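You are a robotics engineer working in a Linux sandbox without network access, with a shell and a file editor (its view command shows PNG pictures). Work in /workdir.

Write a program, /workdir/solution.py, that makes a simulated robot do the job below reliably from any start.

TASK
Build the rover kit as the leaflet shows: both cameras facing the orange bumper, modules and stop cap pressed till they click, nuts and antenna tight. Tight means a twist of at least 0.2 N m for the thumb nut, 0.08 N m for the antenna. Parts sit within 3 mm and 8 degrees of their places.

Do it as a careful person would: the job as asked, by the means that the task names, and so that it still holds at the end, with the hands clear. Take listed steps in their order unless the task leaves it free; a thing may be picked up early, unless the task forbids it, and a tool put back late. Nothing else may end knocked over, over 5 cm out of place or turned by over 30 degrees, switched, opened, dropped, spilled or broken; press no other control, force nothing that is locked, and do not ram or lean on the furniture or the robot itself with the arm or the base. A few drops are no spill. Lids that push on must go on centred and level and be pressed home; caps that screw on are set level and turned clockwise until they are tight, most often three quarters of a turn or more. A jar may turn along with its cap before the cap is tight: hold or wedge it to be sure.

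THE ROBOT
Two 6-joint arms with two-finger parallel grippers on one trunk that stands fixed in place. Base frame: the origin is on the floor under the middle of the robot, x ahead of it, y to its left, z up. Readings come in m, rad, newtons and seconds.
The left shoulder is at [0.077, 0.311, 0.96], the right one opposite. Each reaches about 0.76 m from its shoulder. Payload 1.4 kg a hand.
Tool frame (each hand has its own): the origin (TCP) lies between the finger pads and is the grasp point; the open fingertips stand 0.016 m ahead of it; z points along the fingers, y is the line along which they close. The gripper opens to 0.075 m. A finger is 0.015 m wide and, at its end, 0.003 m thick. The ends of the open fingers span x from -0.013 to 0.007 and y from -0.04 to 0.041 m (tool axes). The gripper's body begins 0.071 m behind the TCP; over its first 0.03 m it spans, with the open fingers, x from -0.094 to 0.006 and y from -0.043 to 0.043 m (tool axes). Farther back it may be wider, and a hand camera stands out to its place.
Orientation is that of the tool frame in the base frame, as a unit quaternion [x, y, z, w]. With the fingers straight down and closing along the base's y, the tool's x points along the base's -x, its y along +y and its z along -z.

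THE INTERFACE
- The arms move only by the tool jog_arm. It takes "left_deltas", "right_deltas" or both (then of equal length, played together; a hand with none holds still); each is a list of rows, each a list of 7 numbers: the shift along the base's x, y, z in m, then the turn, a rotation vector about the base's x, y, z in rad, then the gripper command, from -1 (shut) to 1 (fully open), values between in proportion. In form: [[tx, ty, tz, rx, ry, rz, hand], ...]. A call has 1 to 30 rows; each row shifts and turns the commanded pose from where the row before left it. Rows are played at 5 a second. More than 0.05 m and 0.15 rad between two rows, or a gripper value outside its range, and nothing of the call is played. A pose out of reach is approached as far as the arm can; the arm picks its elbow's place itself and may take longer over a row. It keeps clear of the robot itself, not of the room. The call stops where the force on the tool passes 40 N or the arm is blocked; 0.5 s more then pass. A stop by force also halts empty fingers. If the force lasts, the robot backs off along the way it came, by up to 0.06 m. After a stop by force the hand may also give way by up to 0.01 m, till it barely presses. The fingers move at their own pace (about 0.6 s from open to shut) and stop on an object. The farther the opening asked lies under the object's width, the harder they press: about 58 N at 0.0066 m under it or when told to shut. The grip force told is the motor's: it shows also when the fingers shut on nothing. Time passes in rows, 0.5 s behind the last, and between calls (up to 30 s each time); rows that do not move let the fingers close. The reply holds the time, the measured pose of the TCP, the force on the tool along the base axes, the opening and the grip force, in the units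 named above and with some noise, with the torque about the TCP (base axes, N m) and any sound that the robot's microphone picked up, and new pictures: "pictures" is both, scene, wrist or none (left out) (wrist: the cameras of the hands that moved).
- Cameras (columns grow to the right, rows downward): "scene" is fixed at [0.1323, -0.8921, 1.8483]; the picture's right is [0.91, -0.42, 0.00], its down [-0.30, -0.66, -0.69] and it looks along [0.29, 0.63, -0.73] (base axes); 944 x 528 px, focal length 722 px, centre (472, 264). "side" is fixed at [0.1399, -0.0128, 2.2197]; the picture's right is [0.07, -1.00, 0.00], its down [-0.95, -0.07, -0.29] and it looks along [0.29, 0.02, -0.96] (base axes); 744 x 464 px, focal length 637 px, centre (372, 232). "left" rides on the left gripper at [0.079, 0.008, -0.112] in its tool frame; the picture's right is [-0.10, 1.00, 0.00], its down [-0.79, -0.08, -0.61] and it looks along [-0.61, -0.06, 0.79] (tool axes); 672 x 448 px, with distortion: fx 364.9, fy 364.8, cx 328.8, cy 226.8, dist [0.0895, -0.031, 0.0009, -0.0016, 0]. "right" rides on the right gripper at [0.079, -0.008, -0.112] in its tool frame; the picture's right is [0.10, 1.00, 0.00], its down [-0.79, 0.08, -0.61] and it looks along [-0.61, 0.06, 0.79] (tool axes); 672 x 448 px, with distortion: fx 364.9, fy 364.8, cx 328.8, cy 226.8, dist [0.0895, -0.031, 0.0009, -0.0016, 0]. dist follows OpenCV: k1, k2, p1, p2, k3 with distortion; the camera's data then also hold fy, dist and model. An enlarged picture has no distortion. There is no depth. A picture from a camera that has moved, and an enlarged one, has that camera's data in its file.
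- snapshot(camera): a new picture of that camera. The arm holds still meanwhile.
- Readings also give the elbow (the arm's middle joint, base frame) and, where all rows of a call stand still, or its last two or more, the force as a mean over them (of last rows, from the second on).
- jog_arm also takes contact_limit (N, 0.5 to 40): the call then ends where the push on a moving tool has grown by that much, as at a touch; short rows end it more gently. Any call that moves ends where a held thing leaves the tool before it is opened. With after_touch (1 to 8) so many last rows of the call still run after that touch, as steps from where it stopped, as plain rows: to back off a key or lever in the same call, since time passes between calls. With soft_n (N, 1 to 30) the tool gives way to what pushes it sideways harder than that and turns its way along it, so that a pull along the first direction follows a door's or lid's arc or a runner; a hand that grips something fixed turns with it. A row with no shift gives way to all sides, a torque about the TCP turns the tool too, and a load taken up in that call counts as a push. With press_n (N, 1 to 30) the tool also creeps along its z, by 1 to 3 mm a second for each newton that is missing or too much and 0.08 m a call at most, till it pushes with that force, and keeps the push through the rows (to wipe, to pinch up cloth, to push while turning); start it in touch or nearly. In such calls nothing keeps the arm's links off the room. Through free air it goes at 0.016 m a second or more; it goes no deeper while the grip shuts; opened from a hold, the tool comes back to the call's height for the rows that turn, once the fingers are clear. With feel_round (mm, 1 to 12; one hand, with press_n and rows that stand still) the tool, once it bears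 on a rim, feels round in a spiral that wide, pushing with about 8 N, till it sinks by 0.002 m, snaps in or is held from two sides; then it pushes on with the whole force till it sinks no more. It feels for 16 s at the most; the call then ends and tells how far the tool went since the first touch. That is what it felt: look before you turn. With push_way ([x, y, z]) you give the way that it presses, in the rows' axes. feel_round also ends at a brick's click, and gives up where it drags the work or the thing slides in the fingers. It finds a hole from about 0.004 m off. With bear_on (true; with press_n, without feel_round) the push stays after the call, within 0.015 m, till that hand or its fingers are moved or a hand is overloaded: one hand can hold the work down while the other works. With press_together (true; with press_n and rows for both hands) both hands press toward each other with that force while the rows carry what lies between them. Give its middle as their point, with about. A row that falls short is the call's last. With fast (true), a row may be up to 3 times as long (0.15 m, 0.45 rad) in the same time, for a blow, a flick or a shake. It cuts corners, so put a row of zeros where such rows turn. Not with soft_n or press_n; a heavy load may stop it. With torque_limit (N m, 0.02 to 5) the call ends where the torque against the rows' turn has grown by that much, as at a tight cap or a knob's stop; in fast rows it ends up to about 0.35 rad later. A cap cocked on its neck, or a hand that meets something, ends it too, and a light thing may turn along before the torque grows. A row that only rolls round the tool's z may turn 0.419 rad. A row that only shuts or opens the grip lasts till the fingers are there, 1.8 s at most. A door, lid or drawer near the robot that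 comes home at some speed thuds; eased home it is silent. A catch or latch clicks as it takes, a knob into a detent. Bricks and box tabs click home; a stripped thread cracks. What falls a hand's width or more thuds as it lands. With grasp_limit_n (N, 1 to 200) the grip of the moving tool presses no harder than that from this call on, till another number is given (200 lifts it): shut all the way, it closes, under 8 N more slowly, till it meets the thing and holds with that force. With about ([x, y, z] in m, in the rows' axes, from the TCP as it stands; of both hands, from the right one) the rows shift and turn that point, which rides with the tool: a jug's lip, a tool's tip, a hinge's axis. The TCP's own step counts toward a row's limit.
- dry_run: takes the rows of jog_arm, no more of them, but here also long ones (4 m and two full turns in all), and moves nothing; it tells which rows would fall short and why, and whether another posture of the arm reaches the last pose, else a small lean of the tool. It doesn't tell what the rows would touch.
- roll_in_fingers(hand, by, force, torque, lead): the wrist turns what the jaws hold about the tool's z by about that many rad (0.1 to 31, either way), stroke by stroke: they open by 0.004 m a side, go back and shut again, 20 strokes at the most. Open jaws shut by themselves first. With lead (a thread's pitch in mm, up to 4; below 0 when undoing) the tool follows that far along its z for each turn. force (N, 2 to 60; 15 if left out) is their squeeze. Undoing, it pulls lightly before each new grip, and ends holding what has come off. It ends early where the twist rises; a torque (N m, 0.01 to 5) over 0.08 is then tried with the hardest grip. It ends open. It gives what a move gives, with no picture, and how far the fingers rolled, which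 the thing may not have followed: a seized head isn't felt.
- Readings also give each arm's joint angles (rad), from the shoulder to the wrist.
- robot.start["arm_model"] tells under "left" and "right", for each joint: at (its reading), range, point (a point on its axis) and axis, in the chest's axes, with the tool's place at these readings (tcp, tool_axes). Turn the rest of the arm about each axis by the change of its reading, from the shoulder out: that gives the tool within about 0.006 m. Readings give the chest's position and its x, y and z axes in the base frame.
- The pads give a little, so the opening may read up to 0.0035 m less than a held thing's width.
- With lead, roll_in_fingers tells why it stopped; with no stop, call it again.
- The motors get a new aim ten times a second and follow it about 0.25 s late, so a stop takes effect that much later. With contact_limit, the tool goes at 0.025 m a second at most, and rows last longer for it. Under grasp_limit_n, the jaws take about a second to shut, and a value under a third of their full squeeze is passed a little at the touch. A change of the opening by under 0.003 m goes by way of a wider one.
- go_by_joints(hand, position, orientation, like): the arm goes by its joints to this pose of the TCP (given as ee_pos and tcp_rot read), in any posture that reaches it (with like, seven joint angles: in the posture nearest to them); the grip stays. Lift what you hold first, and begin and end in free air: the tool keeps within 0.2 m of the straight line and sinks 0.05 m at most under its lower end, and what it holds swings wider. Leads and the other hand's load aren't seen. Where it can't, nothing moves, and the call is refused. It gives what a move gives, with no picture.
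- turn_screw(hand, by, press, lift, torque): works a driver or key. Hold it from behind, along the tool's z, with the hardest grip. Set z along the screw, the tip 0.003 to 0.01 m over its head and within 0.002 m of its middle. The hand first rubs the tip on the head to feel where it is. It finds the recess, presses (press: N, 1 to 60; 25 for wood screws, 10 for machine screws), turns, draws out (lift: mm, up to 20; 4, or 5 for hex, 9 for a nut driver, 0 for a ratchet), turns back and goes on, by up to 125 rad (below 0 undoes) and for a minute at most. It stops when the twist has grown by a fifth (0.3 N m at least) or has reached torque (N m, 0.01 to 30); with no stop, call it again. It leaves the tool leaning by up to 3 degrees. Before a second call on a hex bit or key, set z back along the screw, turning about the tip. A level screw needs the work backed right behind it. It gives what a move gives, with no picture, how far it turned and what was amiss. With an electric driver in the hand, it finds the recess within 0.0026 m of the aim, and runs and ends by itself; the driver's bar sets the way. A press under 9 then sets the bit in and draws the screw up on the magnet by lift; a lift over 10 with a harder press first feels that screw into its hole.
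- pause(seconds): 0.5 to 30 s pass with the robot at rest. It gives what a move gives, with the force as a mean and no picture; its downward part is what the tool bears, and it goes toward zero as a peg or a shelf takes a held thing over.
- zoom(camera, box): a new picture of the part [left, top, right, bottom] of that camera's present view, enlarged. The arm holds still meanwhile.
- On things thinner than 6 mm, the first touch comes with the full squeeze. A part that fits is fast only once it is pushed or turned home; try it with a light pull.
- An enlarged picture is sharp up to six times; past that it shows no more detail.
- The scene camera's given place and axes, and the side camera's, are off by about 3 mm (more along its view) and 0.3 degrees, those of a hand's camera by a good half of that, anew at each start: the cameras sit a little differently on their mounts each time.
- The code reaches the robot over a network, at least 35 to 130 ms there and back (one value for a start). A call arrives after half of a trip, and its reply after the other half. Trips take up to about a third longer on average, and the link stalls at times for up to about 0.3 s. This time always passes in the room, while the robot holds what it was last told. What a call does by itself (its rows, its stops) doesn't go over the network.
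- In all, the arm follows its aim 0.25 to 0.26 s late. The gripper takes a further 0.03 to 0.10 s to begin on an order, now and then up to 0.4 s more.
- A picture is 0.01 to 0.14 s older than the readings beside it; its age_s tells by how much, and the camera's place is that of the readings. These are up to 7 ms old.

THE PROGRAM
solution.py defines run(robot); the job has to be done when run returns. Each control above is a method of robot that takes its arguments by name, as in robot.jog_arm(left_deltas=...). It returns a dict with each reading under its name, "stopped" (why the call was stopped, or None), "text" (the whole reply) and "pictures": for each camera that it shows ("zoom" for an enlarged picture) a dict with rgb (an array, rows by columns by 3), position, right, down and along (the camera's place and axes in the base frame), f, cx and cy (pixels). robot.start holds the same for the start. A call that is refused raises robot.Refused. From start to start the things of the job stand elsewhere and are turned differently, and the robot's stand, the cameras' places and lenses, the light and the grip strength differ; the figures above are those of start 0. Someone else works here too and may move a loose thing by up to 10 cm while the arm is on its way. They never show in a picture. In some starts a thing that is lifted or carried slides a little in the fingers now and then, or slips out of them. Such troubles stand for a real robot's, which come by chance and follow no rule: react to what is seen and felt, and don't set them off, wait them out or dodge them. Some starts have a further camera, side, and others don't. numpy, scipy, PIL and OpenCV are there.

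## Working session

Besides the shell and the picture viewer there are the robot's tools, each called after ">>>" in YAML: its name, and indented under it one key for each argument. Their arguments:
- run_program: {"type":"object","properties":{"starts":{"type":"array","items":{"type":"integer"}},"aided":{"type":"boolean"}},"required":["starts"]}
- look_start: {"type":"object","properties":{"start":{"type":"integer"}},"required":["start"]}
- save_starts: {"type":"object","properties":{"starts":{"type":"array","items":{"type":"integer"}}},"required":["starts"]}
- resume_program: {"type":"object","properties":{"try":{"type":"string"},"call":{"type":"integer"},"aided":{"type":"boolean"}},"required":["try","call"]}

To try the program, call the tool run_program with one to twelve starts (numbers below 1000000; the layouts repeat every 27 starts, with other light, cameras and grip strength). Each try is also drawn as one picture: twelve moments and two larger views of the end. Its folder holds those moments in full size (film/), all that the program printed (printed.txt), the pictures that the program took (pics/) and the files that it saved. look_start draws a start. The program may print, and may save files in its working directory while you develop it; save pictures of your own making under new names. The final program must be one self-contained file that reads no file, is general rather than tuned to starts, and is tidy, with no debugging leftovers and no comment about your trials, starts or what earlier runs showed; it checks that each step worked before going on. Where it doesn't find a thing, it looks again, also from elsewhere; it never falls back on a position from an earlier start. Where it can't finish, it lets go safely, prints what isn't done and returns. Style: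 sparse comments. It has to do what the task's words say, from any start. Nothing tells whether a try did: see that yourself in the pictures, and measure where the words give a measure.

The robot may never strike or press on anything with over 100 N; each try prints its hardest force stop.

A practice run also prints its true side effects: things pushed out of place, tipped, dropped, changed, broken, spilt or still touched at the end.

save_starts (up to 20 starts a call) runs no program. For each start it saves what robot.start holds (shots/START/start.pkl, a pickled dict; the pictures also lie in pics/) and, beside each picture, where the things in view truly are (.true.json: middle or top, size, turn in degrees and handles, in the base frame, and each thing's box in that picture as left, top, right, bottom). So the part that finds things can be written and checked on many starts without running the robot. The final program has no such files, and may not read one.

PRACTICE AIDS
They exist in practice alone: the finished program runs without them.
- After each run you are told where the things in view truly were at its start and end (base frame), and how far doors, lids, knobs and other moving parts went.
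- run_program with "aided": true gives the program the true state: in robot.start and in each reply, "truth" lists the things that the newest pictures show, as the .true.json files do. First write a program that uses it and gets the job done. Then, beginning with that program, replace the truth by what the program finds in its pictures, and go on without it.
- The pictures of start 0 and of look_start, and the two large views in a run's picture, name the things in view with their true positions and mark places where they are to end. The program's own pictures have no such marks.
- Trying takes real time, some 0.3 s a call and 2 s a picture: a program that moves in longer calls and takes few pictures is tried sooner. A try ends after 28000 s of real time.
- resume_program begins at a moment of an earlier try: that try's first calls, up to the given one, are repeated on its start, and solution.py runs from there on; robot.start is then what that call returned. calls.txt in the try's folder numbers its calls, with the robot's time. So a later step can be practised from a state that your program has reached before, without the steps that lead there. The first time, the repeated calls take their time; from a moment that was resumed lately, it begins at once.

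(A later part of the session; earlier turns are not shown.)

```bash
cd /workdir; cat src/g_find.py src/i_job.py dev/tail.py
```

```text
# ---------------------------------------------------------------- finding and following the parts

RACK = (('short spacer', -160), ('short spacer', -115), ('short spacer', -70), ('long spacer', -25), ('long spacer', 20),
        ('long spacer', 65), ('antenna', 110), ('mast', 161.5))
LOOSE = ('base', 'plywood deck', 'top deck', 'rack', 'computer', 'battery', 'driver', 'stereo camera', 'lidar', 'stop cap',
         'nut', 'nut', 'nut')
TURNS = {'stereo camera': (180,), **dict.fromkeys(LOOSE[:3], (15, -15, 30, -30, 45, -45, 90, -90, 180))}
SEEN, GOOD = 0.58, 0.64
UNKNOWN = Body('unknown', Model().box(620, 0, 440, 1100, 740, 905, None, ''))


class Finder(Planner):
    def track(self, cameras, part, point, size, sigma, axes=None):
        """Looks at a part that may have shifted by sigma, or by more; gives the share of its outline found."""
        views = [self.picture(name, point, size) for name in cameras]
        start, best = self.belief.save(), (-1, None)
        for wider in (1, 3, 8):
            self.belief.restore(start)
            self.belief.loosen(part, wider * sigma, axes=axes)
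            share = support(fit(self.belief, views, self.parts, self.scene()), part)[0]
            if share > best[0] + 0.06:
                best = share, self.belief.save()
            if best[0] > 0.68:
                break
        self.belief.restore(best[1] if best[0] > 0.45 else start)
        return best[0]

    def size_of(self, part):
        return float(np.clip(2 * part.model.radius + 0.03, 0.09, 0.3))

    def sight(self, hands, part, side, up=0, lean=0):
        """Measures where a part lies."""
        sigma = spread(side, up, lean, 0 if part.name in ROUND else side)
        return self.track([h.side for h in hands], part, apply(part.T, part.model.middle), self.size_of(part), sigma)

    def watch(self, hands, part, slide=0.5):
        """Measures how a held part lies in the fingers."""
        sigma = slide * np.array([MM, 0.3 * MM, MM, 0.5 * DEG, 2 * DEG, 0.5 * DEG])
        point = apply(part.T, part.model.middle * (1, 1, 0.5))
        return self.track([h.side for h in hands], part, point, self.size_of(part), sigma, self.holder(part).T)

    def stand_aside(self, ignore=()):
        for hand in self.hands:
            T = pose(hand.origin[:3, 3] + (0.13, 0.2 * hand.sign, 0.02), aim(hand.sign, 5 * DEG))
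            if np.linalg.norm(gap(hand.T, T)[:3]) > 0.02:
                self.travel(hand, T)

    def overlook(self, hand, point, swing, distance=0.34):
        for elevation in np.radians([55, 45, 35]):
            for far in (distance, distance + 0.08):
                V = self.viewpoint(hand, point, far, self.bearing(hand, point) - hand.sign * swing * DEG, elevation)
                if hand.joints(V)[1] > 0.15 and self.room(hand, V) > 0.018:
                    self.approach(hand, V)
                    return True
        return False

    def approach(self, hand, goal, width=None, later=()):
        """Travels to a pose; the other arm gives way if it is near that pose, the later ones or the way there."""
        other = self.other(hand)
        if min(self.apart(hand, T) for T in (goal, *later)) > 0.04:
            with suppress(NoWay):
                return self.travel(hand, goal, width)
        try:
            self.travel(other, self.rest(other))
        except NoWay:
            self.travel(hand, self.rest(hand))
            self.travel(other, self.rest(other))
        self.travel(hand, goal, width)

    def confirm(self, part, camera, views, near, reach):
        """Tries the places in the views that look like the part; keeps the one where its outline fits best."""
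        group = [b for b in self.parts if part in b.chain()]
        others = [b for b in self.parts if b not in group and b.name not in ('bars', 'unknown')]
        start = self.belief.save()

        def trial(view, T, side, yaw):
            self.belief.restore(start)
            part.parent, part.local = None, T
            self.belief.loosen(part, spread(side, 0.1, 0.05, 0 if part.name in ROUND else yaw), keep=0)
            edges = fit(self.belief, [view], group, self.scene())
            share, count = support(edges)
            marks = np.concatenate([e.support() for e in edges]).mean() if count > 25 and clearance([part], others) > -0.002 else -1
            return min(share, marks + 0.1), part.T, self.belief.save()

        best = 0, None, None
        for T in candidates(views, part.name, [b for b in self.scene() if b not in group and b is not UNKNOWN]):
            self.belief.restore(start)
            point = apply(T, part.model.middle)
            if near is not None and np.linalg.norm((point - near)[:2]) > reach:
                continue
            if any(b.model.distance(apply(inv(b.T), point[None]), 0.01) < 0.003 for b in others):
                continue
            view = self.picture(camera, point, 2 * part.model.radius + 0.05)
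            found = trial(view, T, 6, 2 if part.name == 'rack' else 8)
            for a in TURNS.get(part.name, ()):
                if 0.2 < found[0] < GOOD or part.name == 'stereo camera':
                    found = max(found, trial(view, T @ flat(0, 0, 0, a * DEG), 6, 8), key=lambda f: f[0] - 0.02 * (f is not found))
            for a in (6, -6) * (part.name == 'base'):
                found = max(found, trial(view, found[1] @ flat(0, 0, 0, a * DEG), 2, 1.5), key=lambda f: f[0] - 0.02 * (f is not found))
            best = max(best, found, key=lambda f: f[0])
            if best[0] > GOOD:
                break
        self.belief.restore(best[2] if best[0] > SEEN else start)
        return best[0] > SEEN

    def tiles(self):
        return [self.picture('scene', np.array([0.6, y, BENCH]), 0.6) for y in (-0.33, 0.36, 0.02)]

    def find(self, part, near=None, reach=0.16):
        """Looks for a part, first with the scene camera, then from the hands."""
        if near is not None and self.confirm(part, 'scene', [self.picture('scene', near, 0.45)], near, reach):
            return
        spots = [near] * 3 if near is not None else []
        spots += [np.array([0.58, y, BENCH]) for y in (-0.3, 0.35, -0.1, 0.15)]
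        for i, spot in enumerate(spots):
            hand = self.left if spot[1] > 0 else self.right
            if self.overlook(hand, spot, (0, 35, -25)[i % 3]):
                views = [self.picture(hand.side, spot, 1.0)]
                if self.confirm(part, hand.side, views, near if spot is near else None, reach):
                    return
        self.stand_aside()
        if not self.confirm(part, 'scene', self.tiles(), None, 0):
            raise Failed(f'the {part.name} is not to be seen')

    def add(self, name, local=None, parent=None):
        part = Body(name, self.models[name], local, parent)
        self.parts.append(part)
        self.belief.loosen(part, spread(0.7, 0.1, 0.1, 0 if name in ROUND else 1))
        return part

    def recognize(self, hand, point):
        """Fits what the hand's camera sees to the known parts, which tells how the arm's readings are off."""
        views, start = [self.picture(hand.side, point, 1.0)], self.belief.save()
        best = SEEN, start
        for scale in (0, 2, 3):
            self.belief.restore(start)
            if scale:
                hand.mistrust(scale)
            share = support(fit(self.belief, views, self.parts, self.scene(), 1500 + 2000 * scale))[0]
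            if share > best[0] + 0.02 * (best[1] is not start):
                best = share, self.belief.save()
            if best[0] > 0.7:
                break
        self.belief.restore(best[1])
        return best[1] is not start

    def calibrate(self, hand):
        point = np.array([0.56, 0.28 * hand.sign, BENCH])
        if not any(self.overlook(hand, point, swing) and self.recognize(hand, point) for swing in (0, 20, -15)):
            raise Failed('the parts are not to be made out from the hand')
        point = apply(self.named('base').T, 0.05 * UP)
        any(self.overlook(hand, point, swing) and self.recognize(hand, point) for swing in (40, 10, 25))

    def survey(self):
        self.models, self.parts = kit_models(), [UNKNOWN]
        self.stand_aside()
        self.parts, views, missing = [], self.tiles(), []
        for name in LOOSE:
            part = self.add(name, flat(2, 0, 0))
            for small, x in RACK if name == 'rack' else []:
                self.add(small, flat(x * MM, 0, 8 * MM), part)
            if not self.confirm(part, 'scene', views, None, 0):
                missing.append(part)
        self.parts += [UNKNOWN] * any(b.name in ('base', 'rack') for b in missing)
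        for hand in self.hands:
            self.calibrate(hand)
        for part in missing:
            self.find(part)
        self.parts = [b for b in self.parts if b is not UNKNOWN]
        for name in ('plywood deck', 'top deck'):
            self.add('bars', shifted(self.named(name).T, -0.016 * UP))


# ---------------------------------------------------------------- the job

class Builder(Worker):
    def post_grips(self, hand, base, post, poses, low):
        """Ways to hold a post while the base goes through these poses: (ease, tool poses), best first."""
        found, home = [], base.local
        for z in (low, low + 15, low + 30):
            points = [apply(T, np.array([*post, z]) * MM) for T in poses]
            for tilt in np.radians([52, 58, 64]):
                for swing in np.radians([-10, 5, 20, 35]) * -hand.sign:
                    path = [pose(p, aim(self.bearing(hand, p) + swing, tilt)) for p in points]
                    ease = 1.0
                    for k in (0, -1, len(poses) // 2):
                        base.local = poses[k]
                        ease = min(ease, self.ease(hand, path[k], 0.024, None, 0.2)) if ease > 0.2 else ease
                    found.append((ease - (z - low) / 300, path))
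        base.local = home
        return sorted(found, key=lambda f: -f[0])[:8]

    def shift_base(self, goal, low):
        """Slides and turns the base on the bench, with a hand on each side post."""
        base = self.named('base')
        poses = [base.T] + steps(base.T, goal, 0.005, 0.05)
        pairs = [(min(a, b, min(clearance(self.left.shape(A[k], 0.024), self.right.shape(B[k], 0.024), 0.03) for k in (0, -1)) / 0.03), A, B)
                 for a, A in self.post_grips(self.left, base, POSTS[0], poses, low)[:4]
                 for b, B in self.post_grips(self.right, base, POSTS[1], poses, low)[:4]]
        ease, *paths = max(pairs, key=lambda p: p[0])
        if ease < 0.2:
            raise Failed('the base is out of reach')
        paths = dict(zip(self.hands, paths))
        holds = {hand: inv(base.T) @ path[0] for hand, path in paths.items()}

        def behind(T):
            return shifted(T, -0.03 * T[:3, 2])

        for hand in self.hands:
            go = self.approach if hand is self.left else self.travel
            go(hand, behind(base.T @ holds[hand]), 0.024)
            self.track([hand.side], base, apply(base.T, (0, 0, 0.08)), 0.3, spread(0.5, 0, 0, 0.3))
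            self.move(hand, base.T @ holds[hand], 0.008)
        for hand in self.hands:
            hand.grip = 0
        self.play({hand: [hand.order] for hand in self.hands}, grasp_limit_n=20)
        marks = [apply(inv(base.T), hand.T[:3, 3]) for hand in self.hands]
        pushes = {hand: np.array([np.r_[3 * unit(B[:3, 3] - A[:3, 3]), 0, 0, 0] for A, B in zip(path, path[1:])]) for hand, path in paths.items()}
        self.play({hand: hand.orders(path[1:], pushes[hand] * np.minimum(1, np.arange(1, len(path))[:, None] / 3)) for hand, path in paths.items()})
        for _ in range(4):
            if max(np.linalg.norm(gap(hand.T, path[-1])[:2]) for hand, path in paths.items()) < 0.004:
                break
            self.play({hand: [displaced(hand.order, s * gap(hand.T, path[-1])) for s in (0.45, 0.9)] for hand, path in paths.items()})
        self.play({hand: hand.orders([hand.T] * 3) for hand in self.hands})
        was, now = marks[1] - marks[0], self.right.T[:3, 3] - self.left.T[:3, 3]
        T = flat(0, 0, BENCH, np.arctan2(now[1], now[0]) - np.arctan2(was[1], was[0]))
        base.local = shifted(T, ((self.left.T[:3, 3] + self.right.T[:3, 3]) / 2 - apply(T, np.mean(marks, 0))) * (1, 1, 0))
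        for hand in self.hands:
            hand.grip = 0.024
        self.play({hand: [hand.order] for hand in self.hands}, grasp_limit_n=200)
        self.play({hand: hand.orders(steps(hand.T, behind(hand.T), 0.008)) for hand in self.hands})
        self.track(('left', 'right'), base, apply(base.T, (0, 0, 0.08)), 0.3, spread(2, 0, 0, 1.5))

    def place_base(self, yaw, low):
        """Brings the base as near to the robot as the rack allows, turned so that the next parts can be reached."""
        base = self.named('base')
        others = [b for b in self.parts if base not in b.chain()]
        for _ in range(3):
            goals = [flat(x, y, BENCH, yaw * DEG) for x in np.arange(0.56, 0.7, 0.003) for y in (0.04, 0.03, 0.05)]
            goal = next((T for T in goals if clearance([Body('', base.model, T)], others, 0.012) > 0.011), flat(*base.T[:3, 3], yaw * DEG))
            d = gap(base.T, goal)
            if np.linalg.norm(d[:2]) < 0.008 and abs(d[5]) < 5 * DEG:
                break
            self.shift_base(goal, low)

    def install(self, name, index=0):
        """Sets the next part of this kind on its seat and makes it fast."""
        seat, entry = self.seat(name, index)
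        base = self.named('base')
        part = next(b for b in self.parts if b.name == name and base not in b.chain())
        lost = False
        for attempt in range(5):
            try:
                if lost:
                    self.find(part, apply(part.T, part.model.middle) * (1, 1, 0) + BENCH * UP)
                    lost = False
                d = self.off(part, seat)
                if self.holder(part) or np.linalg.norm(d[:2]) > 0.003 or d[2] > entry - 0.002:
                    self.mount(part, seat, entry)
                self.fasten(part, seat)
                d = self.off(part, seat)
                if np.linalg.norm(d[:3]) < 0.003 and lean_of(part.T) < 5 * DEG and (self.clicked or name not in CLICKS):
                    return
            except Failed as trouble:
                print(trouble)
                lost = lost or isinstance(trouble, Lost)
        raise Failed(f'the {name} could not be fitted')

    def steps(self):
        def fit_on(name, index=0):
            return name, lambda: self.install(name, index)

        yield 'look round', self.survey
        yield 'base', lambda: self.place_base(-102, 75)
        yield from (fit_on('driver'), fit_on('battery'))
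        yield from (fit_on('short spacer', i) for i in (2, 1, 0))
        yield from (fit_on('plywood deck'), fit_on('stereo camera'))
        yield 'turn of the base', lambda: self.place_base(-52, 110)
        yield fit_on('computer')
        yield from (fit_on('long spacer', i) for i in (2, 1, 0))
        yield fit_on('top deck')
        yield from (fit_on('nut', i) for i in (2, 1, 0))
        yield from (fit_on(name) for name in ('stop cap', 'lidar', 'antenna', 'mast'))

    def finish(self):
        for hand in self.hands:
            self.travel(hand, self.rest(hand))

# ======== development helpers
import sys, traceback, pickle, time, base64, zlib
np.set_printoptions(precision=1,suppress=True,linewidth=200)
DBG=dict(calls=0,n=0,log=[],t=0,quiet=False)
def draw(view,edges,gamma=0.7):
    im=(255*(view.rgb/255.)**gamma).astype(np.uint8)
    for e in edges:
        if e.view is not view or not len(e): continue
        for uv,w in zip(e.place(),e.support()):
            cv2.circle(im,tuple(int(x) for x in uv*16),12,(0,255,255) if w>0.4 else (255,0,255),-1,cv2.LINE_AA,4)
    return im
def mm(d): return ' '.join('%.1f'%x for x in np.r_[d[:3]/MM,d[3:]/DEG])
def say(*a): print('%d/%.0f'%(DBG['calls'],DBG['t']),*a)
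_fit=fit
def fit(belief,views,bodies,scene,*a,**k):
    edges=_fit(belief,views,bodies,scene,*a,**k); DBG['edges']=edges; DBG.setdefault('fits',[]).append(([draw(v,edges) for v in views],views,edges,[support(edges,b) for b in bodies],list(bodies)))
    return edges
def save_fit(part=None,share=None):
    fits=DBG.pop('fits',[])
    if not fits: return ''
    ims,views,edges,sup,bodies=fits[-1] if part is None else min(fits,key=lambda f:abs(f[3][f[4].index(part)][0]-share))
    for im,v in zip(ims,views):
        if v.frame.parent is not None: im=im[::-1,::-1]
        cv2.imwrite('v%04d.jpg'%v.number,im[...,::-1],[cv2.IMWRITE_JPEG_QUALITY,85])
    return 'v%s x%d '%([v.number for v in views],len(fits))+' '.join('%s %.2f/%d'%(b.name[:5],*s) for b,s in zip(bodies,sup) if s[1]>12 and (b is part or b.name=='base' or s[0]<0.5))
class Spy:
    def __init__(s,robot): s.robot=robot; s.start=robot.start; s.Refused=robot.Refused
    def __getattr__(s,name):
        def call(**k):
            t0=time.time(); r=getattr(s.robot,name)(**k); W=DBG.setdefault('wall',{}); W[name]=W.get(name,0)+time.time()-t0; DBG['calls']+=1; DBG['t']=r.get('time',DBG['t'])
            extra=[l for l in r.get('text','').split('\n') if l.startswith('heard') or (name!='zoom' and l and l.split(':')[0] not in r and not l.startswith('stops so far'))]
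            if extra or r.get('stopped'): say('   >>',name,extra,r.get('stopped') or '')
            return r
        return call
def wrap_method(cls,name,before=None,after=None):
    f=getattr(cls,name)
    def g(self,*a,**k):
        x=before(self,*a,**k) if before else None
        r=f(self,*a,**k)
        if after: after(self,r,x,*a,**k)
        return r
    setattr(cls,name,g)
def _number(self,r,x,*a): r.number=DBG['calls']
wrap_method(Rig,'picture',after=_number)
def _track(self,r,x,hands,part,*a,**k):
    s=DBG.get('seat'); say('  track',save_fit(part,r),'| moved',mm(gap(x,part.T)),*(('| off',mm(gap(s.T,part.T))) if s is not None and np.linalg.norm(gap(s.T,part.T)[:2])<0.03 else ()))
wrap_method(Finder,'track',lambda self,hands,part,*a,**k:(DBG.pop('fits',0),part.T)[1],_track)
def _confirm(self,r,x,part,camera,*a):
    fits=DBG.pop('fits',[]); t=[]
    for ims,views,edges,sup,bodies in fits:
        v=views[0]; sh=support(edges) if False else (sum(a*b for a,b in sup)/max(1,sum(b for a,b in sup)),sum(b for a,b in sup)); t.append((sh[0],v.number,sh[1],ims[0]))
    for n in {x[1] for x in t}: cv2.imwrite('v%04d.jpg'%n,max((x for x in t if x[1]==n),key=lambda x:x[0])[3][...,::-1],[cv2.IMWRITE_JPEG_QUALITY,85])
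    say('  confirm',part.name,camera,r,'at %.0f %.0f %.0f yaw %.0f |'%(*(part.T[:3,3]*1000),yaw_of(part.T)/DEG),' '.join('v%d:%.2f/%d'%(x[1],x[0],x[2]) for x in t))
wrap_method(Finder,'confirm',lambda *a:DBG.pop('fits',0),_confirm)
def _cal(self,r,x,hand):
    for ims,views,edges,sup,bodies in DBG.pop('fits',[]):
        cv2.imwrite('v%04d.jpg'%views[0].number,ims[0][::-1,::-1,::-1]); say('  calibrate',hand.side,'v%d'%views[0].number,' '.join('%s %.2f/%d'%(b.name[:5],*s) for b,s in zip(bodies,sup) if s[1]>25))
    say('  offsets',hand.flange.offsets/DEG)
wrap_method(Finder,'calibrate',lambda *a:DBG.pop('fits',0),_cal)
def _survey(self,r,x):
    for b in self.parts: say('PART',b.name,'%.1f %.1f %.1f %.1f'%(*(b.T[:3,3]*1000),yaw_of(b.T)/DEG))
wrap_method(Finder,'survey',after=_survey)
wrap_method(Planner,'arc',after=lambda self,r,x,hand,part,T:say('ARC',hand.side,len(r),*(('%.0f..%.0f tilt %.0f'%(heading_of(r[0])/DEG,heading_of(r[-1])/DEG,tilt_of(r[0])),) if r else ())))
for _n in ('relay','drag','tap','screw','find','set_down'): wrap_method(Worker,_n,(lambda n:lambda self,*a,**k:say('>',n.upper()))(_n))
wrap_method(Builder,'shift_base',after=lambda self,r,x,goal,low:say('base off',mm(gap(goal,self.named('base').T)),'at',mm(np.r_[goal[:3,3],0,0,0])[:-18]))
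def _follow(self,r,x,hand,path,push=None,**k):
    F=None if push is None else np.broadcast_to(push,(len(path),6))[-1]
    DBG['log'].append(dict(side=hand.side,q0=x[0],order0=x[1],q=hand.q,order=hand.order,lead=hand.lead,push=F,held=hand.held and hand.held.name,n=len(path),ok=r,offset=x[2],aimed=hand.aimed))
    if not DBG['quiet']: say('   ',hand.side[0],'move n',len(path),'err',mm(gap(path[-1],hand.T)),*(() if push is None else ('push',F[:3],'F',self.reply[hand.side+'_contact_force'])),'w %.1f'%(hand.width*1000))
wrap_method(Rig,'follow',lambda self,hand,*a,**k:(hand.q,hand.order,hand.offset),_follow)
wrap_method(Rig,'grip',after=lambda self,r,x,hand,*a,**k:say('   ',hand.side[0],'grip w %.1f'%(hand.width*1000),self.reply[hand.side+'_finger_force']))
def tilt_of(T): return np.arccos(-T[2,2])/DEG
wrap_method(Planner,'plan',lambda *a,**k:time.process_time(),lambda self,r,x,part,*a,**k:sys._getframe(2).f_code.co_name=='fetch' and say('PLAN',part.name,'%.2f'%r[0],*((r[1].side,'tilt %.0f head %.0f'%(tilt_of(r[2]),heading_of(r[2])/DEG)) if r[1] else ()),'%.1fs'%(time.process_time()-x)))
def _carry(self,hand,part,seat,*a): DBG['seat']=seat
wrap_method(Worker,'carry',_carry)
wrap_method(Rig,'route',lambda *a:time.process_time(),lambda self,r,x,hand,goal,width,margin:(r is None or time.process_time()-x>4) and say('    route',hand.side,margin,r and len(r),'%.1fs'%(time.process_time()-x)))
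def known_world(rig,W,side=1.0):
    M=kit_models()
    for n,T in W:
        b=Body(n,M[n],np.array(T)); rig.parts.append(b); rig.belief.loosen(b,spread(side,0.05,0.02,0 if n in ROUND else 0.7))
        if 'deck' in n:
            b=Body('bars',M['bars'],shifted(np.array(T),-0.016*UP)); rig.parts.append(b)
def part(rig,n,i=0): return [b for b in rig.parts if b.name==n][i]
def state(rig,h,tag=''):
    r=rig.reply; s=h.side
    say(tag,'tool',mm(np.r_[h.T[:3,3],0,0,0])[:-12],'F',r[s+'_contact_force'],'M',r[s+'_moment'],'w',r[s+'_grip_width'],r[s+'_finger_force'],'lead',mm(gap(forward(h.q)[0],h.order)),r['stopped'])
# checkpoints
import io, types
def _reg():
    return {k:v for k,v in globals().items() if isinstance(v,type) and v.__module__==__name__}
class _P(pickle.Pickler):
    def persistent_id(s,o):
        if isinstance(o,type) and o.__name__ in _reg() and _reg()[o.__name__] is o: return ('class',o.__name__)
        if isinstance(o,Model): return ('model',s.names.get(id(o)))
        if isinstance(o,Spy): return ('robot',0)
class _U(pickle.Unpickler):
    def persistent_load(s,p): return {'class':lambda n:_reg()[n],'model':lambda n:s.M.get(n) or gripper_model(0.075),'robot':lambda n:s.robot}[p[0]](p[1])
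def checkpoint(rig,tag):
    f=io.BytesIO(); p=_P(f,4); p.names={id(m):n for n,m in rig.models.items()}
    keep=rig.__dict__.pop('reply',None); rig.belief.P=rig.belief.P; p.dump((rig.__dict__,DBG['calls'],tag)); rig.reply=keep
    open('ck_%04d.pkl'%DBG['calls'],'wb').write(zlib.compress(f.getvalue())); say('==== checkpoint',tag)
    pickle.dump(DBG['log'],open('log.pkl','wb'))
def restore(cls,robot,text):
    u=_U(io.BytesIO(zlib.decompress(base64.b85decode(text)))); u.M=kit_models(); u.robot=robot
    d,DBG['calls'],tag=u.load(); rig=cls.__new__(cls); rig.__dict__.update(d); rig.reply=robot.start
    for h in rig.hands: h.tool.model=gripper_model(round(h.width,3))
    return rig,tag
def script(robot,stages,cls=None):
    cls=cls or Worker; robot=Spy(robot); names=[n for n,_ in stages]
    if 'CK' in globals(): rig,tag=restore(cls,robot,CK); stages=stages[names.index(tag):]
    else: rig=cls(robot)
    try:
        for n,f in stages:
            if DBG['calls']: checkpoint(rig,n)
            DBG['seat']=None; f(rig)
    except Failed as e: say('FAILED',e)
    except Exception: say('CRASH',traceback.format_exc())
    finally: pickle.dump(DBG['log'],open('log.pkl','wb')); say('wall',{k:round(v) for k,v in DBG.get('wall',{}).items()},'cpu %.0f'%time.process_time()); print(' '*1500)
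```

```bash
cd /workdir; cat src/h_work.py
```

```text
# ---------------------------------------------------------------- picking up and setting on

SLIDERS = ('computer', 'lidar', 'battery', 'driver', 'stereo camera')


def down(force):
    return np.array([0, 0, -force, 0, 0, 0])


class Worker(Finder):
    def pick(self, hand, part, G, width):
        hold = inv(G) @ part.T

        def goal(z):
            return shifted(part.T @ inv(hold), z * UP)

        self.approach(hand, goal(0.03), opening(width), [goal(0)])
        if self.sight([hand], part, 2.0) < SEEN:
            raise Lost(f'the {part.name} is not where it was')
        self.move(hand, goal(0.015), 0.008)
        self.settle(hand, goal(0.015), 1.5 * MM, 2)
        self.move(hand, goal(0), 0.006)
        self.settle(hand, goal(0), 1.5 * MM, 2)
        self.grip(hand, 0)
        if not max(-0.005, -0.7 * width) < hand.width - width < 0.003:
            self.grip(hand, opening(width))
            self.move(hand, goal(0.035), 0.01)
            raise Lost(f'the fingers missed the {part.name}')
        self.belief.attach(part, hand.tool)
        hand.held, hand.span = part, hand.width
        self.belief.loosen(part, np.array([0.7 * MM, MM, 0.7 * MM, DEG, DEG, DEG]), axes=hand.T)
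        self.move(hand, shifted(hand.T, 0.028 * UP), 0.008)

    def relax(self, hand):
        self.follow(hand, [hand.T] * 2, down(0))

    def release(self, hand, host):
        part, hand.held = hand.held, None
        self.belief.attach(part, host)
        self.follow(hand, [hand.T] * 2, down(0.4))
        widths = [min(OPEN, hand.width + k * MM) for k in ((9, 13, 18, 25, 32) if hand.width > 0.005 else (5,))]
        self.grip(hand, max(widths, key=lambda w: min(self.room(hand, shifted(hand.T, z * UP), w, most=0.008) for z in (0, 0.015, 0.03))))

    def rise(self, hand, height=0.025):
        """Lifts the hand, and tilts it up where the arm would not reach otherwise."""
        T = shifted(hand.T, height * UP)
        ways = [swung(T, apply(T, TIP), a * DEG * turn(heading_of(T) * UP)[:, 1]) for a in (0, -3, 3, -6, 6, -10)]
        self.move(hand, max(ways, key=lambda T: min(0.1, hand.joints(T)[1])), 0.008)

    def jostle(self):
        self.belief.loosen(self.named('base'), spread(0.4, 0, 0, 0.25))

    def off(self, part, seat):
        """How far a part's foot lies from a seat, in base axes."""
        return gap(seat.T, part.T)

    def over(self, part, seat, height):
        return shifted(seat.T, height * UP) @ inv(part.local)

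    def astray(self, part, seat):
        d = self.off(part, seat)
        return np.linalg.norm(d[:2]) + abs(d[5]) * part.model.radius * 0.6 * (part.name not in ROUND) + 0.015 * np.linalg.norm(d[3:5])

    def carry(self, hand, part, seat, entry):
        """Takes the held part to just over its seat, with the other hand looking on."""
        G = self.stance(hand, part, part.local, seat.T, entry + 0.008, hand.width + 3 * MM, -9)[1]
        if part.name in ROUND:
            seat.put(pose(seat.T[:3, 3], turn(UP * wrap(yaw_of(G @ part.local) - yaw_of(seat.T))) @ seat.T[:3, :3]))
        poses = [shifted(G, z * UP) for z in (0, entry / 2, entry + 0.02, entry)]
        other = self.other(hand)
        V = self.vantage(other, part, poses)

        def look_on():
            if np.abs(gap(other.T, V)).max() > 0.005 and self.apart(other, V) > 0.03:
                with suppress(NoWay):
                    self.travel(other, V)

        look_on()
        self.approach(hand, poses[2], later=poses)
        look_on()

    def align(self, hand, part, seat, height):
        """Brings the held part over its seat by sight, coming down to this height."""
        for look in range(4):
            before = self.off(part, seat)
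            self.watch(self.hands, part, 0.2 if look else 1.0)
            if look and np.linalg.norm((self.off(part, seat) - before)[:2]) < 1.5 * MM:
                break
            self.move(hand, self.over(part, seat, height + 0.003), 0.005)
        for _ in range(2):
            if self.astray(part, seat) < MM:
                break
            self.move(hand, self.over(part, seat, height), 0.005)

    def wiggle(self, hand, goal, radius, force):
        """Comes down to a pose, pushes lightly and circles there."""
        way = steps(hand.T, goal, 0.002) + [goal]
        circle = [s * np.array([np.cos(a), np.sin(a), 0]) for s, a in zip(np.linspace(0.5, 1.1, 10), np.arange(10))] + [np.zeros(3)]
        pushes = [down(0)] * len(way) + [np.r_[0.2 * radius * c, 0, 0, 0] + down(force * min(1, (i + 1) / 4)) for i, c in enumerate(circle)]
        self.follow(hand, way + [shifted(goal, radius * MM * c) for c in circle], np.array(pushes))
        self.jostle()

    def enter(self, hand, part, seat, entry):
        """Gets the held part started on its seat."""
        for attempt in range(3):
            self.align(hand, part, seat, entry + 0.003)
            for radius in (1.3, 2.0, 3.0):
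                self.wiggle(hand, self.over(part, seat, entry - MM), radius, 1.0 + radius / 3)
                if radius > 1.5 or self.off(part, seat)[2] > entry - 0.0045:
                    self.watch(self.hands, part, 0.5)
                if self.off(part, seat)[2] < entry - 0.003:
                    return
            self.relax(hand)
            self.move(hand, self.over(part, seat, entry + 0.012), 0.005)
        raise Failed(f'the {part.name} does not go on')

    def press(self, hand, part, seat):
        """Pushes the held part home, harder if it should click and has not."""
        goal = self.over(part, seat, 0)
        path = steps(hand.T, goal, 0.008)
        self.follow(hand, path + [goal] * 2, np.array([down(0)] * len(path) + [down(1), down(2)]))
        for force in (3.5, 6):
            if part.name in CLICKS and not self.clicked and (force < 4 or part.name != 'stereo camera'):
                self.follow(hand, [goal] * 3, down(force))
        self.jostle()

    def set_down(self, hand, part, spot):
        self.carry(hand, part, spot, 0.003)
        self.watch(self.hands, part, 1.0)
        self.move(hand, self.over(part, spot, 0.004), 0.006)
        self.follow(hand, [self.over(part, spot, 0)] * 3, np.array([down(0), down(0.5), down(1)]))
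        self.release(hand, spot.parent)
        self.rise(hand)
        self.belief.loosen(part, spread(1, 2, 2, 0))
        self.belief.know(part, flat(*part.local[:2, 3], spot.local[2, 3], yaw_of(part.local)), spread(50, 0.1, 0.1, 50))

    def spots(self, part):
        """Free places where a part could be set down, the nearest first."""
        deck, spots = self.named('top deck'), []
        if deck.parent and part.model.radius < 0.025:
            spots += [Frame(flat(x * MM, y * MM, 5 * MM), deck) for x, y in ((-38, -12), (-42, -55), (36, -5), (0, -72))]
        turns = [0] if part.name in ROUND else [0, 35, -35]
        bench = [flat(x, y, BENCH, yaw_of(part.T) + a * DEG) for x in np.arange(0.45, 0.63, 0.04) for y in np.arange(-0.4, 0.45, 0.05) for a in turns]
        spots += [Frame(T) for T in sorted(bench, key=lambda T: np.linalg.norm(gap(part.T, T) * (1, 1, 0, 0, 0, 0.08)))]
        others = [b for b in self.parts if b is not part]
        return [s for s in spots if clearance([Body('', part.model, shifted(s.T, 0.012 * UP))], others, 0.01) > 0.008]

    def relay(self, part, goal, rise):
        """Sets a part down where a hand can take it on to its goal."""
        if self.plan(part, part.T, 0.02)[0] < 0.25:
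            return False
        for spot in self.spots(part)[:80]:
            if self.ease_from(part, spot.T, goal, rise) > 0.45:
                ease, hand, G, width = self.plan(part, spot.T, 0.02)
                if ease > 0.35:
                    self.pick(hand, part, G, width)
                    self.set_down(hand, part, spot)
                    return True
        return False

    def drag(self, part, goal, rise):
        """Slides a flat part over the bench under two fingertips, to where it can be picked up."""
        hand = self.left if part.T[1, 3] > 0 else self.right
        top = part.model.corners[:, 2].max() * UP
        width = 1.2 * part.model.corners[:, 1].max() + 0.012
        others = [b for b in self.parts if b is not part]
        for spot in [s for s in self.spots(part) if s.parent is None][:80]:
            poses = [part.T] + steps(part.T, spot.T, 0.012, 0.08)
            if clearance([Body('', part.model, T) for T in poses[3:]], others, 0.01) > 0.006 and self.ease_from(part, spot.T, goal, rise) > 0.55:
                ease, path = self.touch(hand, [(apply(part.T, top), poses)], part, width)
                if ease > 0.3:
                    break
        else:
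            return False
        hold = inv(part.T) @ path[0]
        self.approach(hand, shifted(path[0], 0.025 * UP), width, path[::4])
        if self.sight([hand], part, 2.0) < SEEN:
            raise Lost(f'the {part.name} is not where it was')
        path = [T @ hold for T in [part.T] + steps(part.T, spot.T, 0.012, 0.08)]
        self.move(hand, shifted(path[0], 0.003 * UP), 0.008)
        self.follow(hand, [path[0]] * 3, np.array([down(1), down(3), down(4)]))
        hold = inv(hand.T) @ part.T
        self.follow(hand, path, np.r_[2.5 * unit(path[-1][:3, 3] - path[0][:3, 3]), 0, 0, 0] + down(4))
        self.relax(hand)
        T = hand.T @ hold
        part.local = flat(*T[:2, 3], BENCH, yaw_of(T))
        self.rise(hand, 0.04)
        self.sight([hand], part, 5.0)
        return True

    def fetch(self, part, goal, rise):
        """Picks a part up with the hand that can take it to its goal; gives that hand."""
        for _ in range(3):
            ease, hand, G, width = self.plan(part, goal, rise)
            if ease > 0.28 or not (part.name in SLIDERS and self.drag(part, goal, rise) or self.relay(part, goal, rise)):
                break
        if hand is None:
            raise Failed(f'the {part.name} is out of reach')
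        self.pick(hand, part, G, width)
        return hand

    def lean_on(self, hand, G, force):
        self.move(hand, shifted(G, 0.003 * UP), 0.008)
        self.follow(hand, [G] * 4, np.outer((0, 0.3, 0.7, 1), down(force)))

    def tap(self, part):
        """Presses on a part with the fingertips till it clicks; the other hand keeps a loose deck from tipping."""
        top = apply(part.T, part.model.corners[:, 2].max() * UP)
        hand = max(self.hands, key=lambda h: self.touch(h, [(top, [part.T])], part, 0.008)[0] + 0.3 * (np.linalg.norm(h.T[:3, 3] - top) < 0.08))
        path = self.touch(hand, [(top, [part.T])], part, 0.008)[1]
        if path is None:
            raise Failed(f'the top of the {part.name} is out of reach')
        G, other, deck, hold = path[0], self.other(hand), part.parent, None
        self.approach(hand, shifted(G, 0.022 * UP), 0.008, [G])
        if part.name == 'stereo camera':
            points = [(apply(deck.T, np.array(p) * MM), [deck.T]) for p in ((-40.5, 44, 16.7), (40.5, 44, 16.7), (-58, 45, 4.7), (58, 45, 4.7))]
            hold = self.touch(other, points, deck, 0.008, hand.shape() + hand.shape(G) + hand.shape(shifted(G, 0.03 * UP)))[1]
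            if hold:
                self.travel(other, shifted(hold[0], 0.022 * UP), 0.008)
                self.lean_on(other, hold[0], 6)
        self.lean_on(hand, G, 2)
        for force in (4, 6, 8, 10, 13):
            if self.clicked or hold and force > 8 or not self.follow(hand, [G] * 3, down(force)):
                break
        for h in [hand, other] if hold else [hand]:
            self.relax(h)
            self.rise(h)
        self.jostle()
        self.sight([hand], part, 0.5, 1, 0.5)

    def screw(self, part, seat):
        """Runs a nut or the antenna down stroke by stroke, with a grip that slips, and then tightens it."""
        squeeze, torque = THREADS[part.name]
        hand, arc = max(((h, self.arc(h, part, seat.T)) for h in self.hands), key=lambda a: len(a[1]) + 3 * (self.near(a[0], part)))
        if len(arc) < 4:
            raise Failed(f'there is no room to turn the {part.name}')
        arc = [inv(seat.T) @ G for G in arc]
        wide = opening(GRIPS[part.name][0][1] * MM)

        def stroke():
            return [shifted(seat.T @ G, max(0, self.off(part, seat)[2]) * UP) for G in arc]

        if not self.near(hand, part) or min(self.apart(hand, G) for G in stroke()) < 0.04:
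            if self.near(hand, part):
                self.rise(hand)
            self.approach(hand, shifted(stroke()[len(arc) // 2], 0.025 * UP), wide, stroke())
            self.sight([hand], part, 0.5, 0.5)
            self.move(hand, stroke()[len(arc) // 2], 0.008)
        stalled = False
        for count in range(70):
            poses = stroke()
            at = int(np.argmin([np.linalg.norm(gap(hand.T, G)[3:]) for G in poses]))
            self.play({hand: [wide] + hand.orders(steps(hand.T, poses[at], 0.006)[:-1] + poses[at::-1])})
            hand.learn()
            if count % 2 == 0 or stalled:
                self.jostle()
                self.sight([hand], part, 0.2, 0.6, 0.3)
            poses, height = stroke(), self.off(part, seat)[2]
            self.settle(hand, poses[0], 2 * MM, 3)
            if stalled or height < 0.2 * MM:
                self.grip(hand, 0, 2.5 * squeeze)
                slow = [G for A, B in zip(poses, poses[1:8]) for G in steps(A, B, 0.01, 0.036)]
                if not self.follow(hand, slow, down(0), torque_limit=torque) and 'torque' in self.reply['stopped'] and height < 1.2 * MM:
                    break
                stalled = False
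            else:
                orders = hand.orders(poses[1:], down(0.6 * (height > 0.004)))
                stalled = not self.play({hand: [0.0] + orders}, grasp_limit_n=squeeze, torque_limit=0.5 * torque)
        else:
            raise Failed(f'the {part.name} does not get tight')
        self.grip(hand, wide)
        self.rise(hand)

    def near(self, hand, part):
        return np.linalg.norm(hand.T[:3, 3] - part.T[:3, 3]) < 0.04

    def seat(self, name, index):
        host, places, entry = SEATS[name]
        return Frame(pose(np.array(places[index]) * MM), self.named(host)), entry * MM

    def mount(self, part, seat, entry):
        hand = self.holder(part) or self.fetch(part, seat.T, entry + 0.008)
        self.carry(hand, part, seat, entry)
        self.clicked = False
        self.enter(hand, part, seat, entry)
        if part.name not in THREADS:
            self.press(hand, part, seat)
        self.release(hand, seat.parent)
        if part.name not in THREADS:
            self.rise(hand)
        self.sight(self.hands, part, 1, 1.5, 1)

    def fasten(self, part, seat):
        if part.name in THREADS:
            self.screw(part, seat)
        elif part.name in CLICKS and not self.clicked:
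            self.tap(part)
```

```bash
cd /workdir; wc -l runs/019_start*/printed.txt; grep -n "====\|FAILED\|CRASH" runs/019_start3/printed.txt; tail -75 runs/019_start3/printed.txt | cut -c1-220
```

```text
   492 runs/019_start1/printed.txt
   289 runs/019_start10/printed.txt
   658 runs/019_start12/printed.txt
   210 runs/019_start3/printed.txt
   207 runs/019_start4/printed.txt
   205 runs/019_start5/printed.txt
  2061 total
52:79/90 ==== checkpoint 1 base
59:96/128 ==== checkpoint 2 driver
77:117/166 ==== checkpoint 3 battery
95:138/201 ==== checkpoint 4 short spacer
118:167/244 ==== checkpoint 5 short spacer
138:192/284 ==== checkpoint 6 short spacer
156:213/318 ==== checkpoint 7 plywood deck
208:385/536 FAILED the plywood deck could not be fitted
190/284     l move n 4 err 0.0 -0.4 -0.4 0.0 -0.1 -0.1 w 41.9
192/284   track v[191, 192] x1 base 0.75/446 short 0.80/99 batte 0.47/79 stere 0.28/70 | moved 0.4 -1.1 0.2 -0.0 -0.2 -0.1 | off 0.4 -0.3 -0.5 -0.1 -0.4 0.0
192/284 ==== checkpoint 6 short spacer
192/284 PLAN short spacer 0.82 left tilt 44 head -21 0.9s
194/292   track v[194] x1 base 0.70/208 short 0.81/66 | moved 0.3 -0.2 0.0 -0.0 -0.0 -0.0
195/294     l move n 3 err -1.0 0.5 -0.9 0.2 -0.0 0.2 w 32.0
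196/296     l move n 3 err -2.3 1.9 -2.3 -0.1 0.6 -0.1 w 32.0
197/297     l move n 1 err 1.8 0.5 1.5 -0.2 -0.4 0.0 w 32.0
198/297     l move n 1 err 0.7 -0.2 0.1 -0.2 -0.1 -0.0 w 32.0
199/298     l grip w 16.9 60.2
200/300     l move n 4 err 0.6 -0.7 0.8 0.1 0.2 -0.1 w 16.9
203/304   track v[202, 203] x1 base 0.80/160 top d 0.47/26 short 0.81/93 stere 0.20/124 | moved 0.0 1.4 0.9 0.3 0.0 0.1 | off -0.7 0.4 129.8 0.2 -0.1 -0.3
204/306     l move n 3 err 0.1 0.4 0.5 -0.0 0.2 -0.0 w 16.7
206/306   track v[205, 206] x1 base 0.82/196 short 0.82/93 stere 0.25/102 | moved -0.3 -0.0 0.2 0.1 0.1 -0.0 | off -0.2 0.3 116.7 0.1 0.2 -0.1
207/311     l move n 16 err -0.6 -0.2 -6.3 0.1 0.6 0.1 push [ 0.   0.  -1.4] F [-3.0, 2.0, -1.0] w 16.7
208/315     l move n 15 err -0.9 0.1 -1.2 0.1 0.1 -0.1 push [ 0  0 -2] F [-2.6, 1.2, 3.2] w 16.7
209/316     l move n 2 err 1.2 -0.2 0.8 -0.1 -0.4 0.1 push [ 0.   0.  -0.4] F [0.1, -0.9, 2.2] w 16.7
210/317     l grip w 34.5 0.1
211/318     l move n 4 err -0.6 -0.2 0.1 0.0 -0.0 -0.1 w 34.5
213/318   track v[212, 213] x1 base 0.77/343 short 0.77/104 stere 0.18/66 | moved 1.3 -0.7 0.8 -0.1 -0.1 -0.0 | off 0.3 -0.4 -0.5 0.1 0.0 -0.1
213/318 ==== checkpoint 7 plywood deck
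213/318 PLAN plywood deck 0.33 left tilt 52 head 0 0.3s
215/325   track v[215] x1 plywo 0.79/318 stere 0.19/77 | moved -0.2 0.4 -0.0 0.0 -0.0 0.0
216/326     l move n 2 err 0.9 0.1 0.4 -0.1 -0.2 0.0 w 12.9
217/328     l move n 3 err -1.0 0.9 -0.4 0.0 -0.0 0.2 w 12.9
218/329     l grip w 2.3 60.4
219/330     l move n 4 err 2.9 0.1 2.0 0.2 -0.5 -0.1 w 2.3
222/336   track v[221, 222] x1 base 0.80/243 plywo 0.79/685 stere 0.20/43 | moved -0.6 -0.4 -0.9 0.7 -0.1 -0.2 | off 0.1 1.0 95.9 0.4 -0.3 0.2
223/340     l move n 4 err 0.3 -0.9 1.4 -0.1 -0.2 0.1 w 2.3
225/340   track v[224, 225] x1 base 0.76/276 plywo 0.81/733 batte 0.49/49 stere 0.39/24 | moved -0.3 0.1 0.3 0.1 0.1 -0.1 | off 0.1 -0.8 81.8 -0.0 -0.1 0.0
226/345     l move n 17 err -1.3 -1.0 -8.6 -0.0 0.7 -0.1 push [ 0.   0.  -1.4] F [-1.1, 1.7, -1.4] w 2.3
227/348     l move n 11 err 3.6 -0.5 55.1 0.3 -3.5 -0.6 push [ 0  0 -2] F [-16.8, 7.9, 17.1] w 2.4
228/349     l move n 2 err -2.9 1.6 1.1 0.8 0.4 -0.2 push [ 0.   0.  -0.4] F [-1.4, 1.7, 1.3] w 2.2
229/350     l grip w 6.9 0.1
230/352     l move n 4 err -1.1 0.3 -2.3 0.3 0.5 -0.0 w 6.9
232/352   track v[231, 232] x3 base 0.65/408 plywo 0.27/561 short 0.13/25 short 0.07/24 batte 0.19/16 stere 0.25/45 | moved 0.0 0.0 0.0 0.0 0.0 0.0 | off 4.6 -0.3 54.6 0.3 -3.5 -0.6
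232/352 PLAN plywood deck 0.33 left tilt 55 head -11 0.3s
234/359   track v[234] x3 base 0.76/25 plywo 0.21/318 | moved 0.0 0.0 0.0 0.0 0.0 0.0 | off 4.6 -0.3 54.6 0.3 -3.5 -0.6
the plywood deck is not where it was
234/359 > FIND
237/359   confirm plywood deck scene False at 615 38 881 yaw -101 | v236:0.17/366 v237:0.10/152
241/366   confirm plywood deck left False at 615 38 881 yaw -101 | v240:0.36/148 v241:0.28/153
247/370   confirm plywood deck left False at 615 38 881 yaw -101 | v244:0.10/294 v245:0.18/91 v246:0.33/85 v247:0.20/329
250/376   confirm plywood deck left False at 615 38 881 yaw -101 | v250:0.15/158
259/381   confirm plywood deck right False at 615 38 881 yaw -101 | v253:0.13/324 v254:0.34/114 v255:0.18/462 v256:0.14/270 v257:0.13/355 v258:0.12/398 v259:0.18/197
261/390   confirm plywood deck left False at 615 38 881 yaw -101 | 
269/393   confirm plywood deck right False at 615 38 881 yaw -101 | v264:0.26/255 v265:0.14/333 v266:0.08/412 v267:0.10/315 v268:0.13/379 v269:0.09/265
272/401   confirm plywood deck left False at 615 38 881 yaw -101 | v272:0.19/278
283/410   confirm plywood deck scene False at 615 38 881 yaw -101 | v278:0.12/407 v279:0.09/299 v280:0.20/334 v281:0.12/467 v282:0.09/408 v283:0.12/374
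the plywood deck is not to be seen
283/410 > FIND
286/410   confirm plywood deck scene False at 615 38 881 yaw -101 | v285:0.20/335 v286:0.34/222
290/422   confirm plywood deck left False at 615 38 881 yaw -101 | v289:0.35/147 v290:0.29/161
296/426   confirm plywood deck left False at 615 38 881 yaw -101 | v293:0.11/301 v294:0.37/111 v295:0.11/147 v296:0.20/328
299/432   confirm plywood deck left False at 615 38 881 yaw -101 | v299:0.14/170
308/436   confirm plywood deck right False at 615 38 881 yaw -101 | v302:0.13/322 v303:0.17/185 v304:0.20/438 v304:0.19/435 v304:0.15/454 v304:0.16/453 v304:0.16/447 v304:0.18/403 v304:0.15/447 v304:0.18/427 v304:0.15/42
311/449   confirm plywood deck left False at 615 38 881 yaw -101 | v311:0.20/262 v311:0.22/267 v311:0.17/275 v311:0.18/253 v311:0.16/322 v311:0.17/260 v311:0.16/301 v311:0.16/335 v311:0.18/283 v311:0.15/267
318/458   confirm plywood deck right False at 615 38 881 yaw -101 | v314:0.19/302 v315:0.07/375 v316:0.10/307 v317:0.21/286 v318:0.11/258
325/465   confirm plywood deck left False at 615 38 881 yaw -101 | v321:0.17/261 v322:0.21/103 v323:0.28/62 v324:0.20/155 v325:0.27/103
336/477   confirm plywood deck scene False at 615 38 881 yaw -101 | v331:0.12/408 v332:0.09/303 v333:0.19/334 v334:0.12/472 v335:0.08/408 v336:0.12/373
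the plywood deck is not to be seen
336/477 > FIND
339/477   confirm plywood deck scene False at 615 38 881 yaw -101 | v338:0.20/335 v339:0.34/224
343/490   confirm plywood deck left False at 615 38 881 yaw -101 | v342:0.35/142 v343:0.28/154
349/494   confirm plywood deck left False at 615 38 881 yaw -101 | v346:0.10/300 v347:0.20/90 v348:0.15/150 v349:0.20/331
353/501   confirm plywood deck left False at 615 38 881 yaw -101 | v352:0.18/163 v353:0.08/467
362/506   confirm plywood deck right False at 615 38 881 yaw -101 | v356:0.15/320 v357:0.26/219 v358:0.18/453 v359:0.13/389 v360:0.20/181 v361:0.14/350 v362:0.16/297
364/516   confirm plywood deck left False at 615 38 881 yaw -101 | 
371/518   confirm plywood deck right False at 615 38 881 yaw -101 | v367:0.19/298 v368:0.07/357 v369:0.19/287 v370:0.10/315 v371:0.10/261
374/526   confirm plywood deck left False at 615 38 881 yaw -101 | v374:0.18/282
385/536   confirm plywood deck scene False at 615 38 881 yaw -101 | v380:0.13/407 v381:0.10/302 v382:0.19/335 v383:0.12/467 v384:0.09/407 v385:0.13/379
the plywood deck is not to be seen
385/536 FAILED the plywood deck could not be fitted
385/536 wall {'jog_arm': 436, 'zoom': 487} cpu 218
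                                                                                                                                                                                                                            
```

```bash
cd /workdir; grep -n "====\|FAILED\|CRASH" runs/019_start5/printed.txt; sed -n 1,60p runs/019_start5/printed.txt | grep -v "^.*PART" | cut -c1-240 | grep -i "calib\|offsets"; sed -n '/checkpoint 8/,$p' runs/019_start5/printed.txt | cut -c1-220 | head -40
```

```text
47:36/47 ==== checkpoint 1 base
62:70/113 ==== checkpoint 2 driver
79:91/159 ==== checkpoint 3 battery
96:113/199 ==== checkpoint 4 short spacer
114:136/241 ==== checkpoint 5 short spacer
131:156/279 ==== checkpoint 6 short spacer
149:180/320 ==== checkpoint 7 plywood deck
167:204/371 ==== checkpoint 8 stereo camera
203:262/470 FAILED the stereo camera could not be fitted
29/28   calibrate left v27 base 0.74/263 plywo 0.75/249 top d 0.70/41 rack 0.70/134 short 0.84/35 short 0.86/37 short 0.86/37 long  0.75/45 batte 0.82/71 drive 0.87/51
29/28   calibrate left v29 base 0.73/445 top d 0.78/89 rack 0.38/81 long  0.74/33 long  0.72/42 long  0.69/33 anten 0.84/48 mast 0.66/54 stere 0.66/52 lidar 0.72/38
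29/28   offsets [0.3 0.2 0.2 0.7 0.4 3.1]
33/38   calibrate right v31 base 0.71/218 top d 0.76/165 rack 0.64/106 anten 0.86/58 mast 0.66/85 stere 0.78/160 lidar 0.87/39 nut 0.85/34 nut 0.82/29 nut 0.80/28
33/38   calibrate right v33 base 0.17/455 plywo 0.08/133 rack 0.16/83 long  0.16/29 long  0.13/33 long  0.12/32 anten 0.01/33 mast 0.04/27
33/38   calibrate right v33 base 0.60/420 plywo 0.77/132 top d 0.76/85 rack 0.69/103 long  0.71/31 anten 0.54/53 mast 0.16/69
33/38   calibrate right v33 base 0.56/415 plywo 0.79/133 top d 0.36/82 rack 0.68/112 long  0.77/32 anten 0.68/53 mast 0.17/71
33/38   offsets [ 0.7  0.6  0.3 11.6  2.6 -0.4]
204/371 ==== checkpoint 8 stereo camera
204/371 PLAN stereo camera 0.10 2.3s
204/371 > DRAG
204/371 > RELAY
206/389   track v[206] x3 base 0.23/33 rack 0.11/94 long  0.31/18 anten 0.08/39 mast 0.17/22 stere 0.46/148 stop  0.15/36 | moved 1.4 1.6 0.0 0.0 -0.0 -1.3
the stereo camera is not where it was
206/389 > FIND
207/389   confirm stereo camera scene False at 447 -211 740 yaw -102 | 
210/396   confirm stereo camera right True at 407 -233 740 yaw -100 | v210:0.60/241 v210:0.58/136
210/396 PLAN stereo camera 0.99 right tilt 44 head 80 0.3s
212/402   track v[212] x3 base 0.24/114 plywo 0.06/66 rack 0.14/113 short 0.48/16 short 0.09/34 long  0.29/34 long  0.46/34 drive 0.44/34 stere 0.29/154 stop  0.14/53 | moved 0.0 0.0 0.0 0.0 0.0 0.0
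the stereo camera is not where it was
212/402 > FIND
214/402   confirm stereo camera scene False at 407 -233 740 yaw -100 | v214:0.35/48 v214:0.37/45
217/411   confirm stereo camera right True at 402 -234 740 yaw -100 | v217:0.58/231 v217:0.46/133
217/411 PLAN stereo camera 0.99 right tilt 44 head 80 0.2s
219/417   track v[219] x3 base 0.20/127 plywo 0.01/64 rack 0.18/121 short 0.12/47 long  0.26/34 long  0.38/34 mast 0.34/15 batte 0.23/14 drive 0.45/34 stere 0.31/160 stop  0.14/52 | moved 0.0 0.0 0.0 0.0 0.0 0.0
the stereo camera is not where it was
219/417 > FIND
221/417   confirm stereo camera scene False at 402 -234 740 yaw -100 | v221:0.20/37 v221:0.36/38
224/426   confirm stereo camera right True at 402 -233 740 yaw -100 | v224:0.59/230 v224:0.45/133
224/426 PLAN stereo camera 0.99 right tilt 44 head 80 0.1s
226/431   track v[226] x3 base 0.25/120 plywo 0.04/65 rack 0.18/117 short 0.08/43 long  0.33/34 long  0.46/34 mast 0.29/13 drive 0.42/35 stere 0.51/159 stop  0.15/53 | moved 15.0 -2.3 -0.0 0.0 0.0 -1.6
the stereo camera is not where it was
226/431 > FIND
227/431   confirm stereo camera scene False at 417 -236 740 yaw -102 | 
230/439   confirm stereo camera right False at 417 -236 740 yaw -102 | v230:0.58/227 v230:0.50/133
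234/443   confirm stereo camera right False at 417 -236 740 yaw -102 | v233:0.52/224 v233:0.54/131 v234:0.19/280 v234:0.29/127
237/448   confirm stereo camera right False at 417 -236 740 yaw -102 | v237:0.58/224 v237:0.51/131
247/452   confirm stereo camera right False at 417 -236 740 yaw -102 | v240:0.55/73 v240:0.31/211 v241:0.16/188 v241:0.18/113 v242:0.32/190 v242:0.45/128 v243:0.24/227 v243:0.25/134 v244:0.15/170 v244:0.37/132 v245:0.20/
257/462   confirm stereo camera left False at 417 -236 740 yaw -102 | v250:0.07/110 v250:0.08/65 v251:0.22/57 v251:0.16/98 v252:0.41/110 v252:0.06/54 v253:0.27/141 v253:0.22/203 v254:0.47/239 v254:0.35/218 v255:0.38/154 
262/470   confirm stereo camera right True at 806 -49 740 yaw 3 | v260:0.20/219 v260:0.26/120 v261:0.24/117 v261:0.31/78 v262:0.37/221 v262:0.69/292
262/470 PLAN stereo camera 0.10 2.0s
262/470 > DRAG
262/470 > RELAY
the stereo camera is out of reach
262/470 FAILED the stereo camera could not be fitted
262/470 wall {'jog_arm': 448, 'zoom': 236} cpu 215
                                                                                                                                                                                                                            
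```

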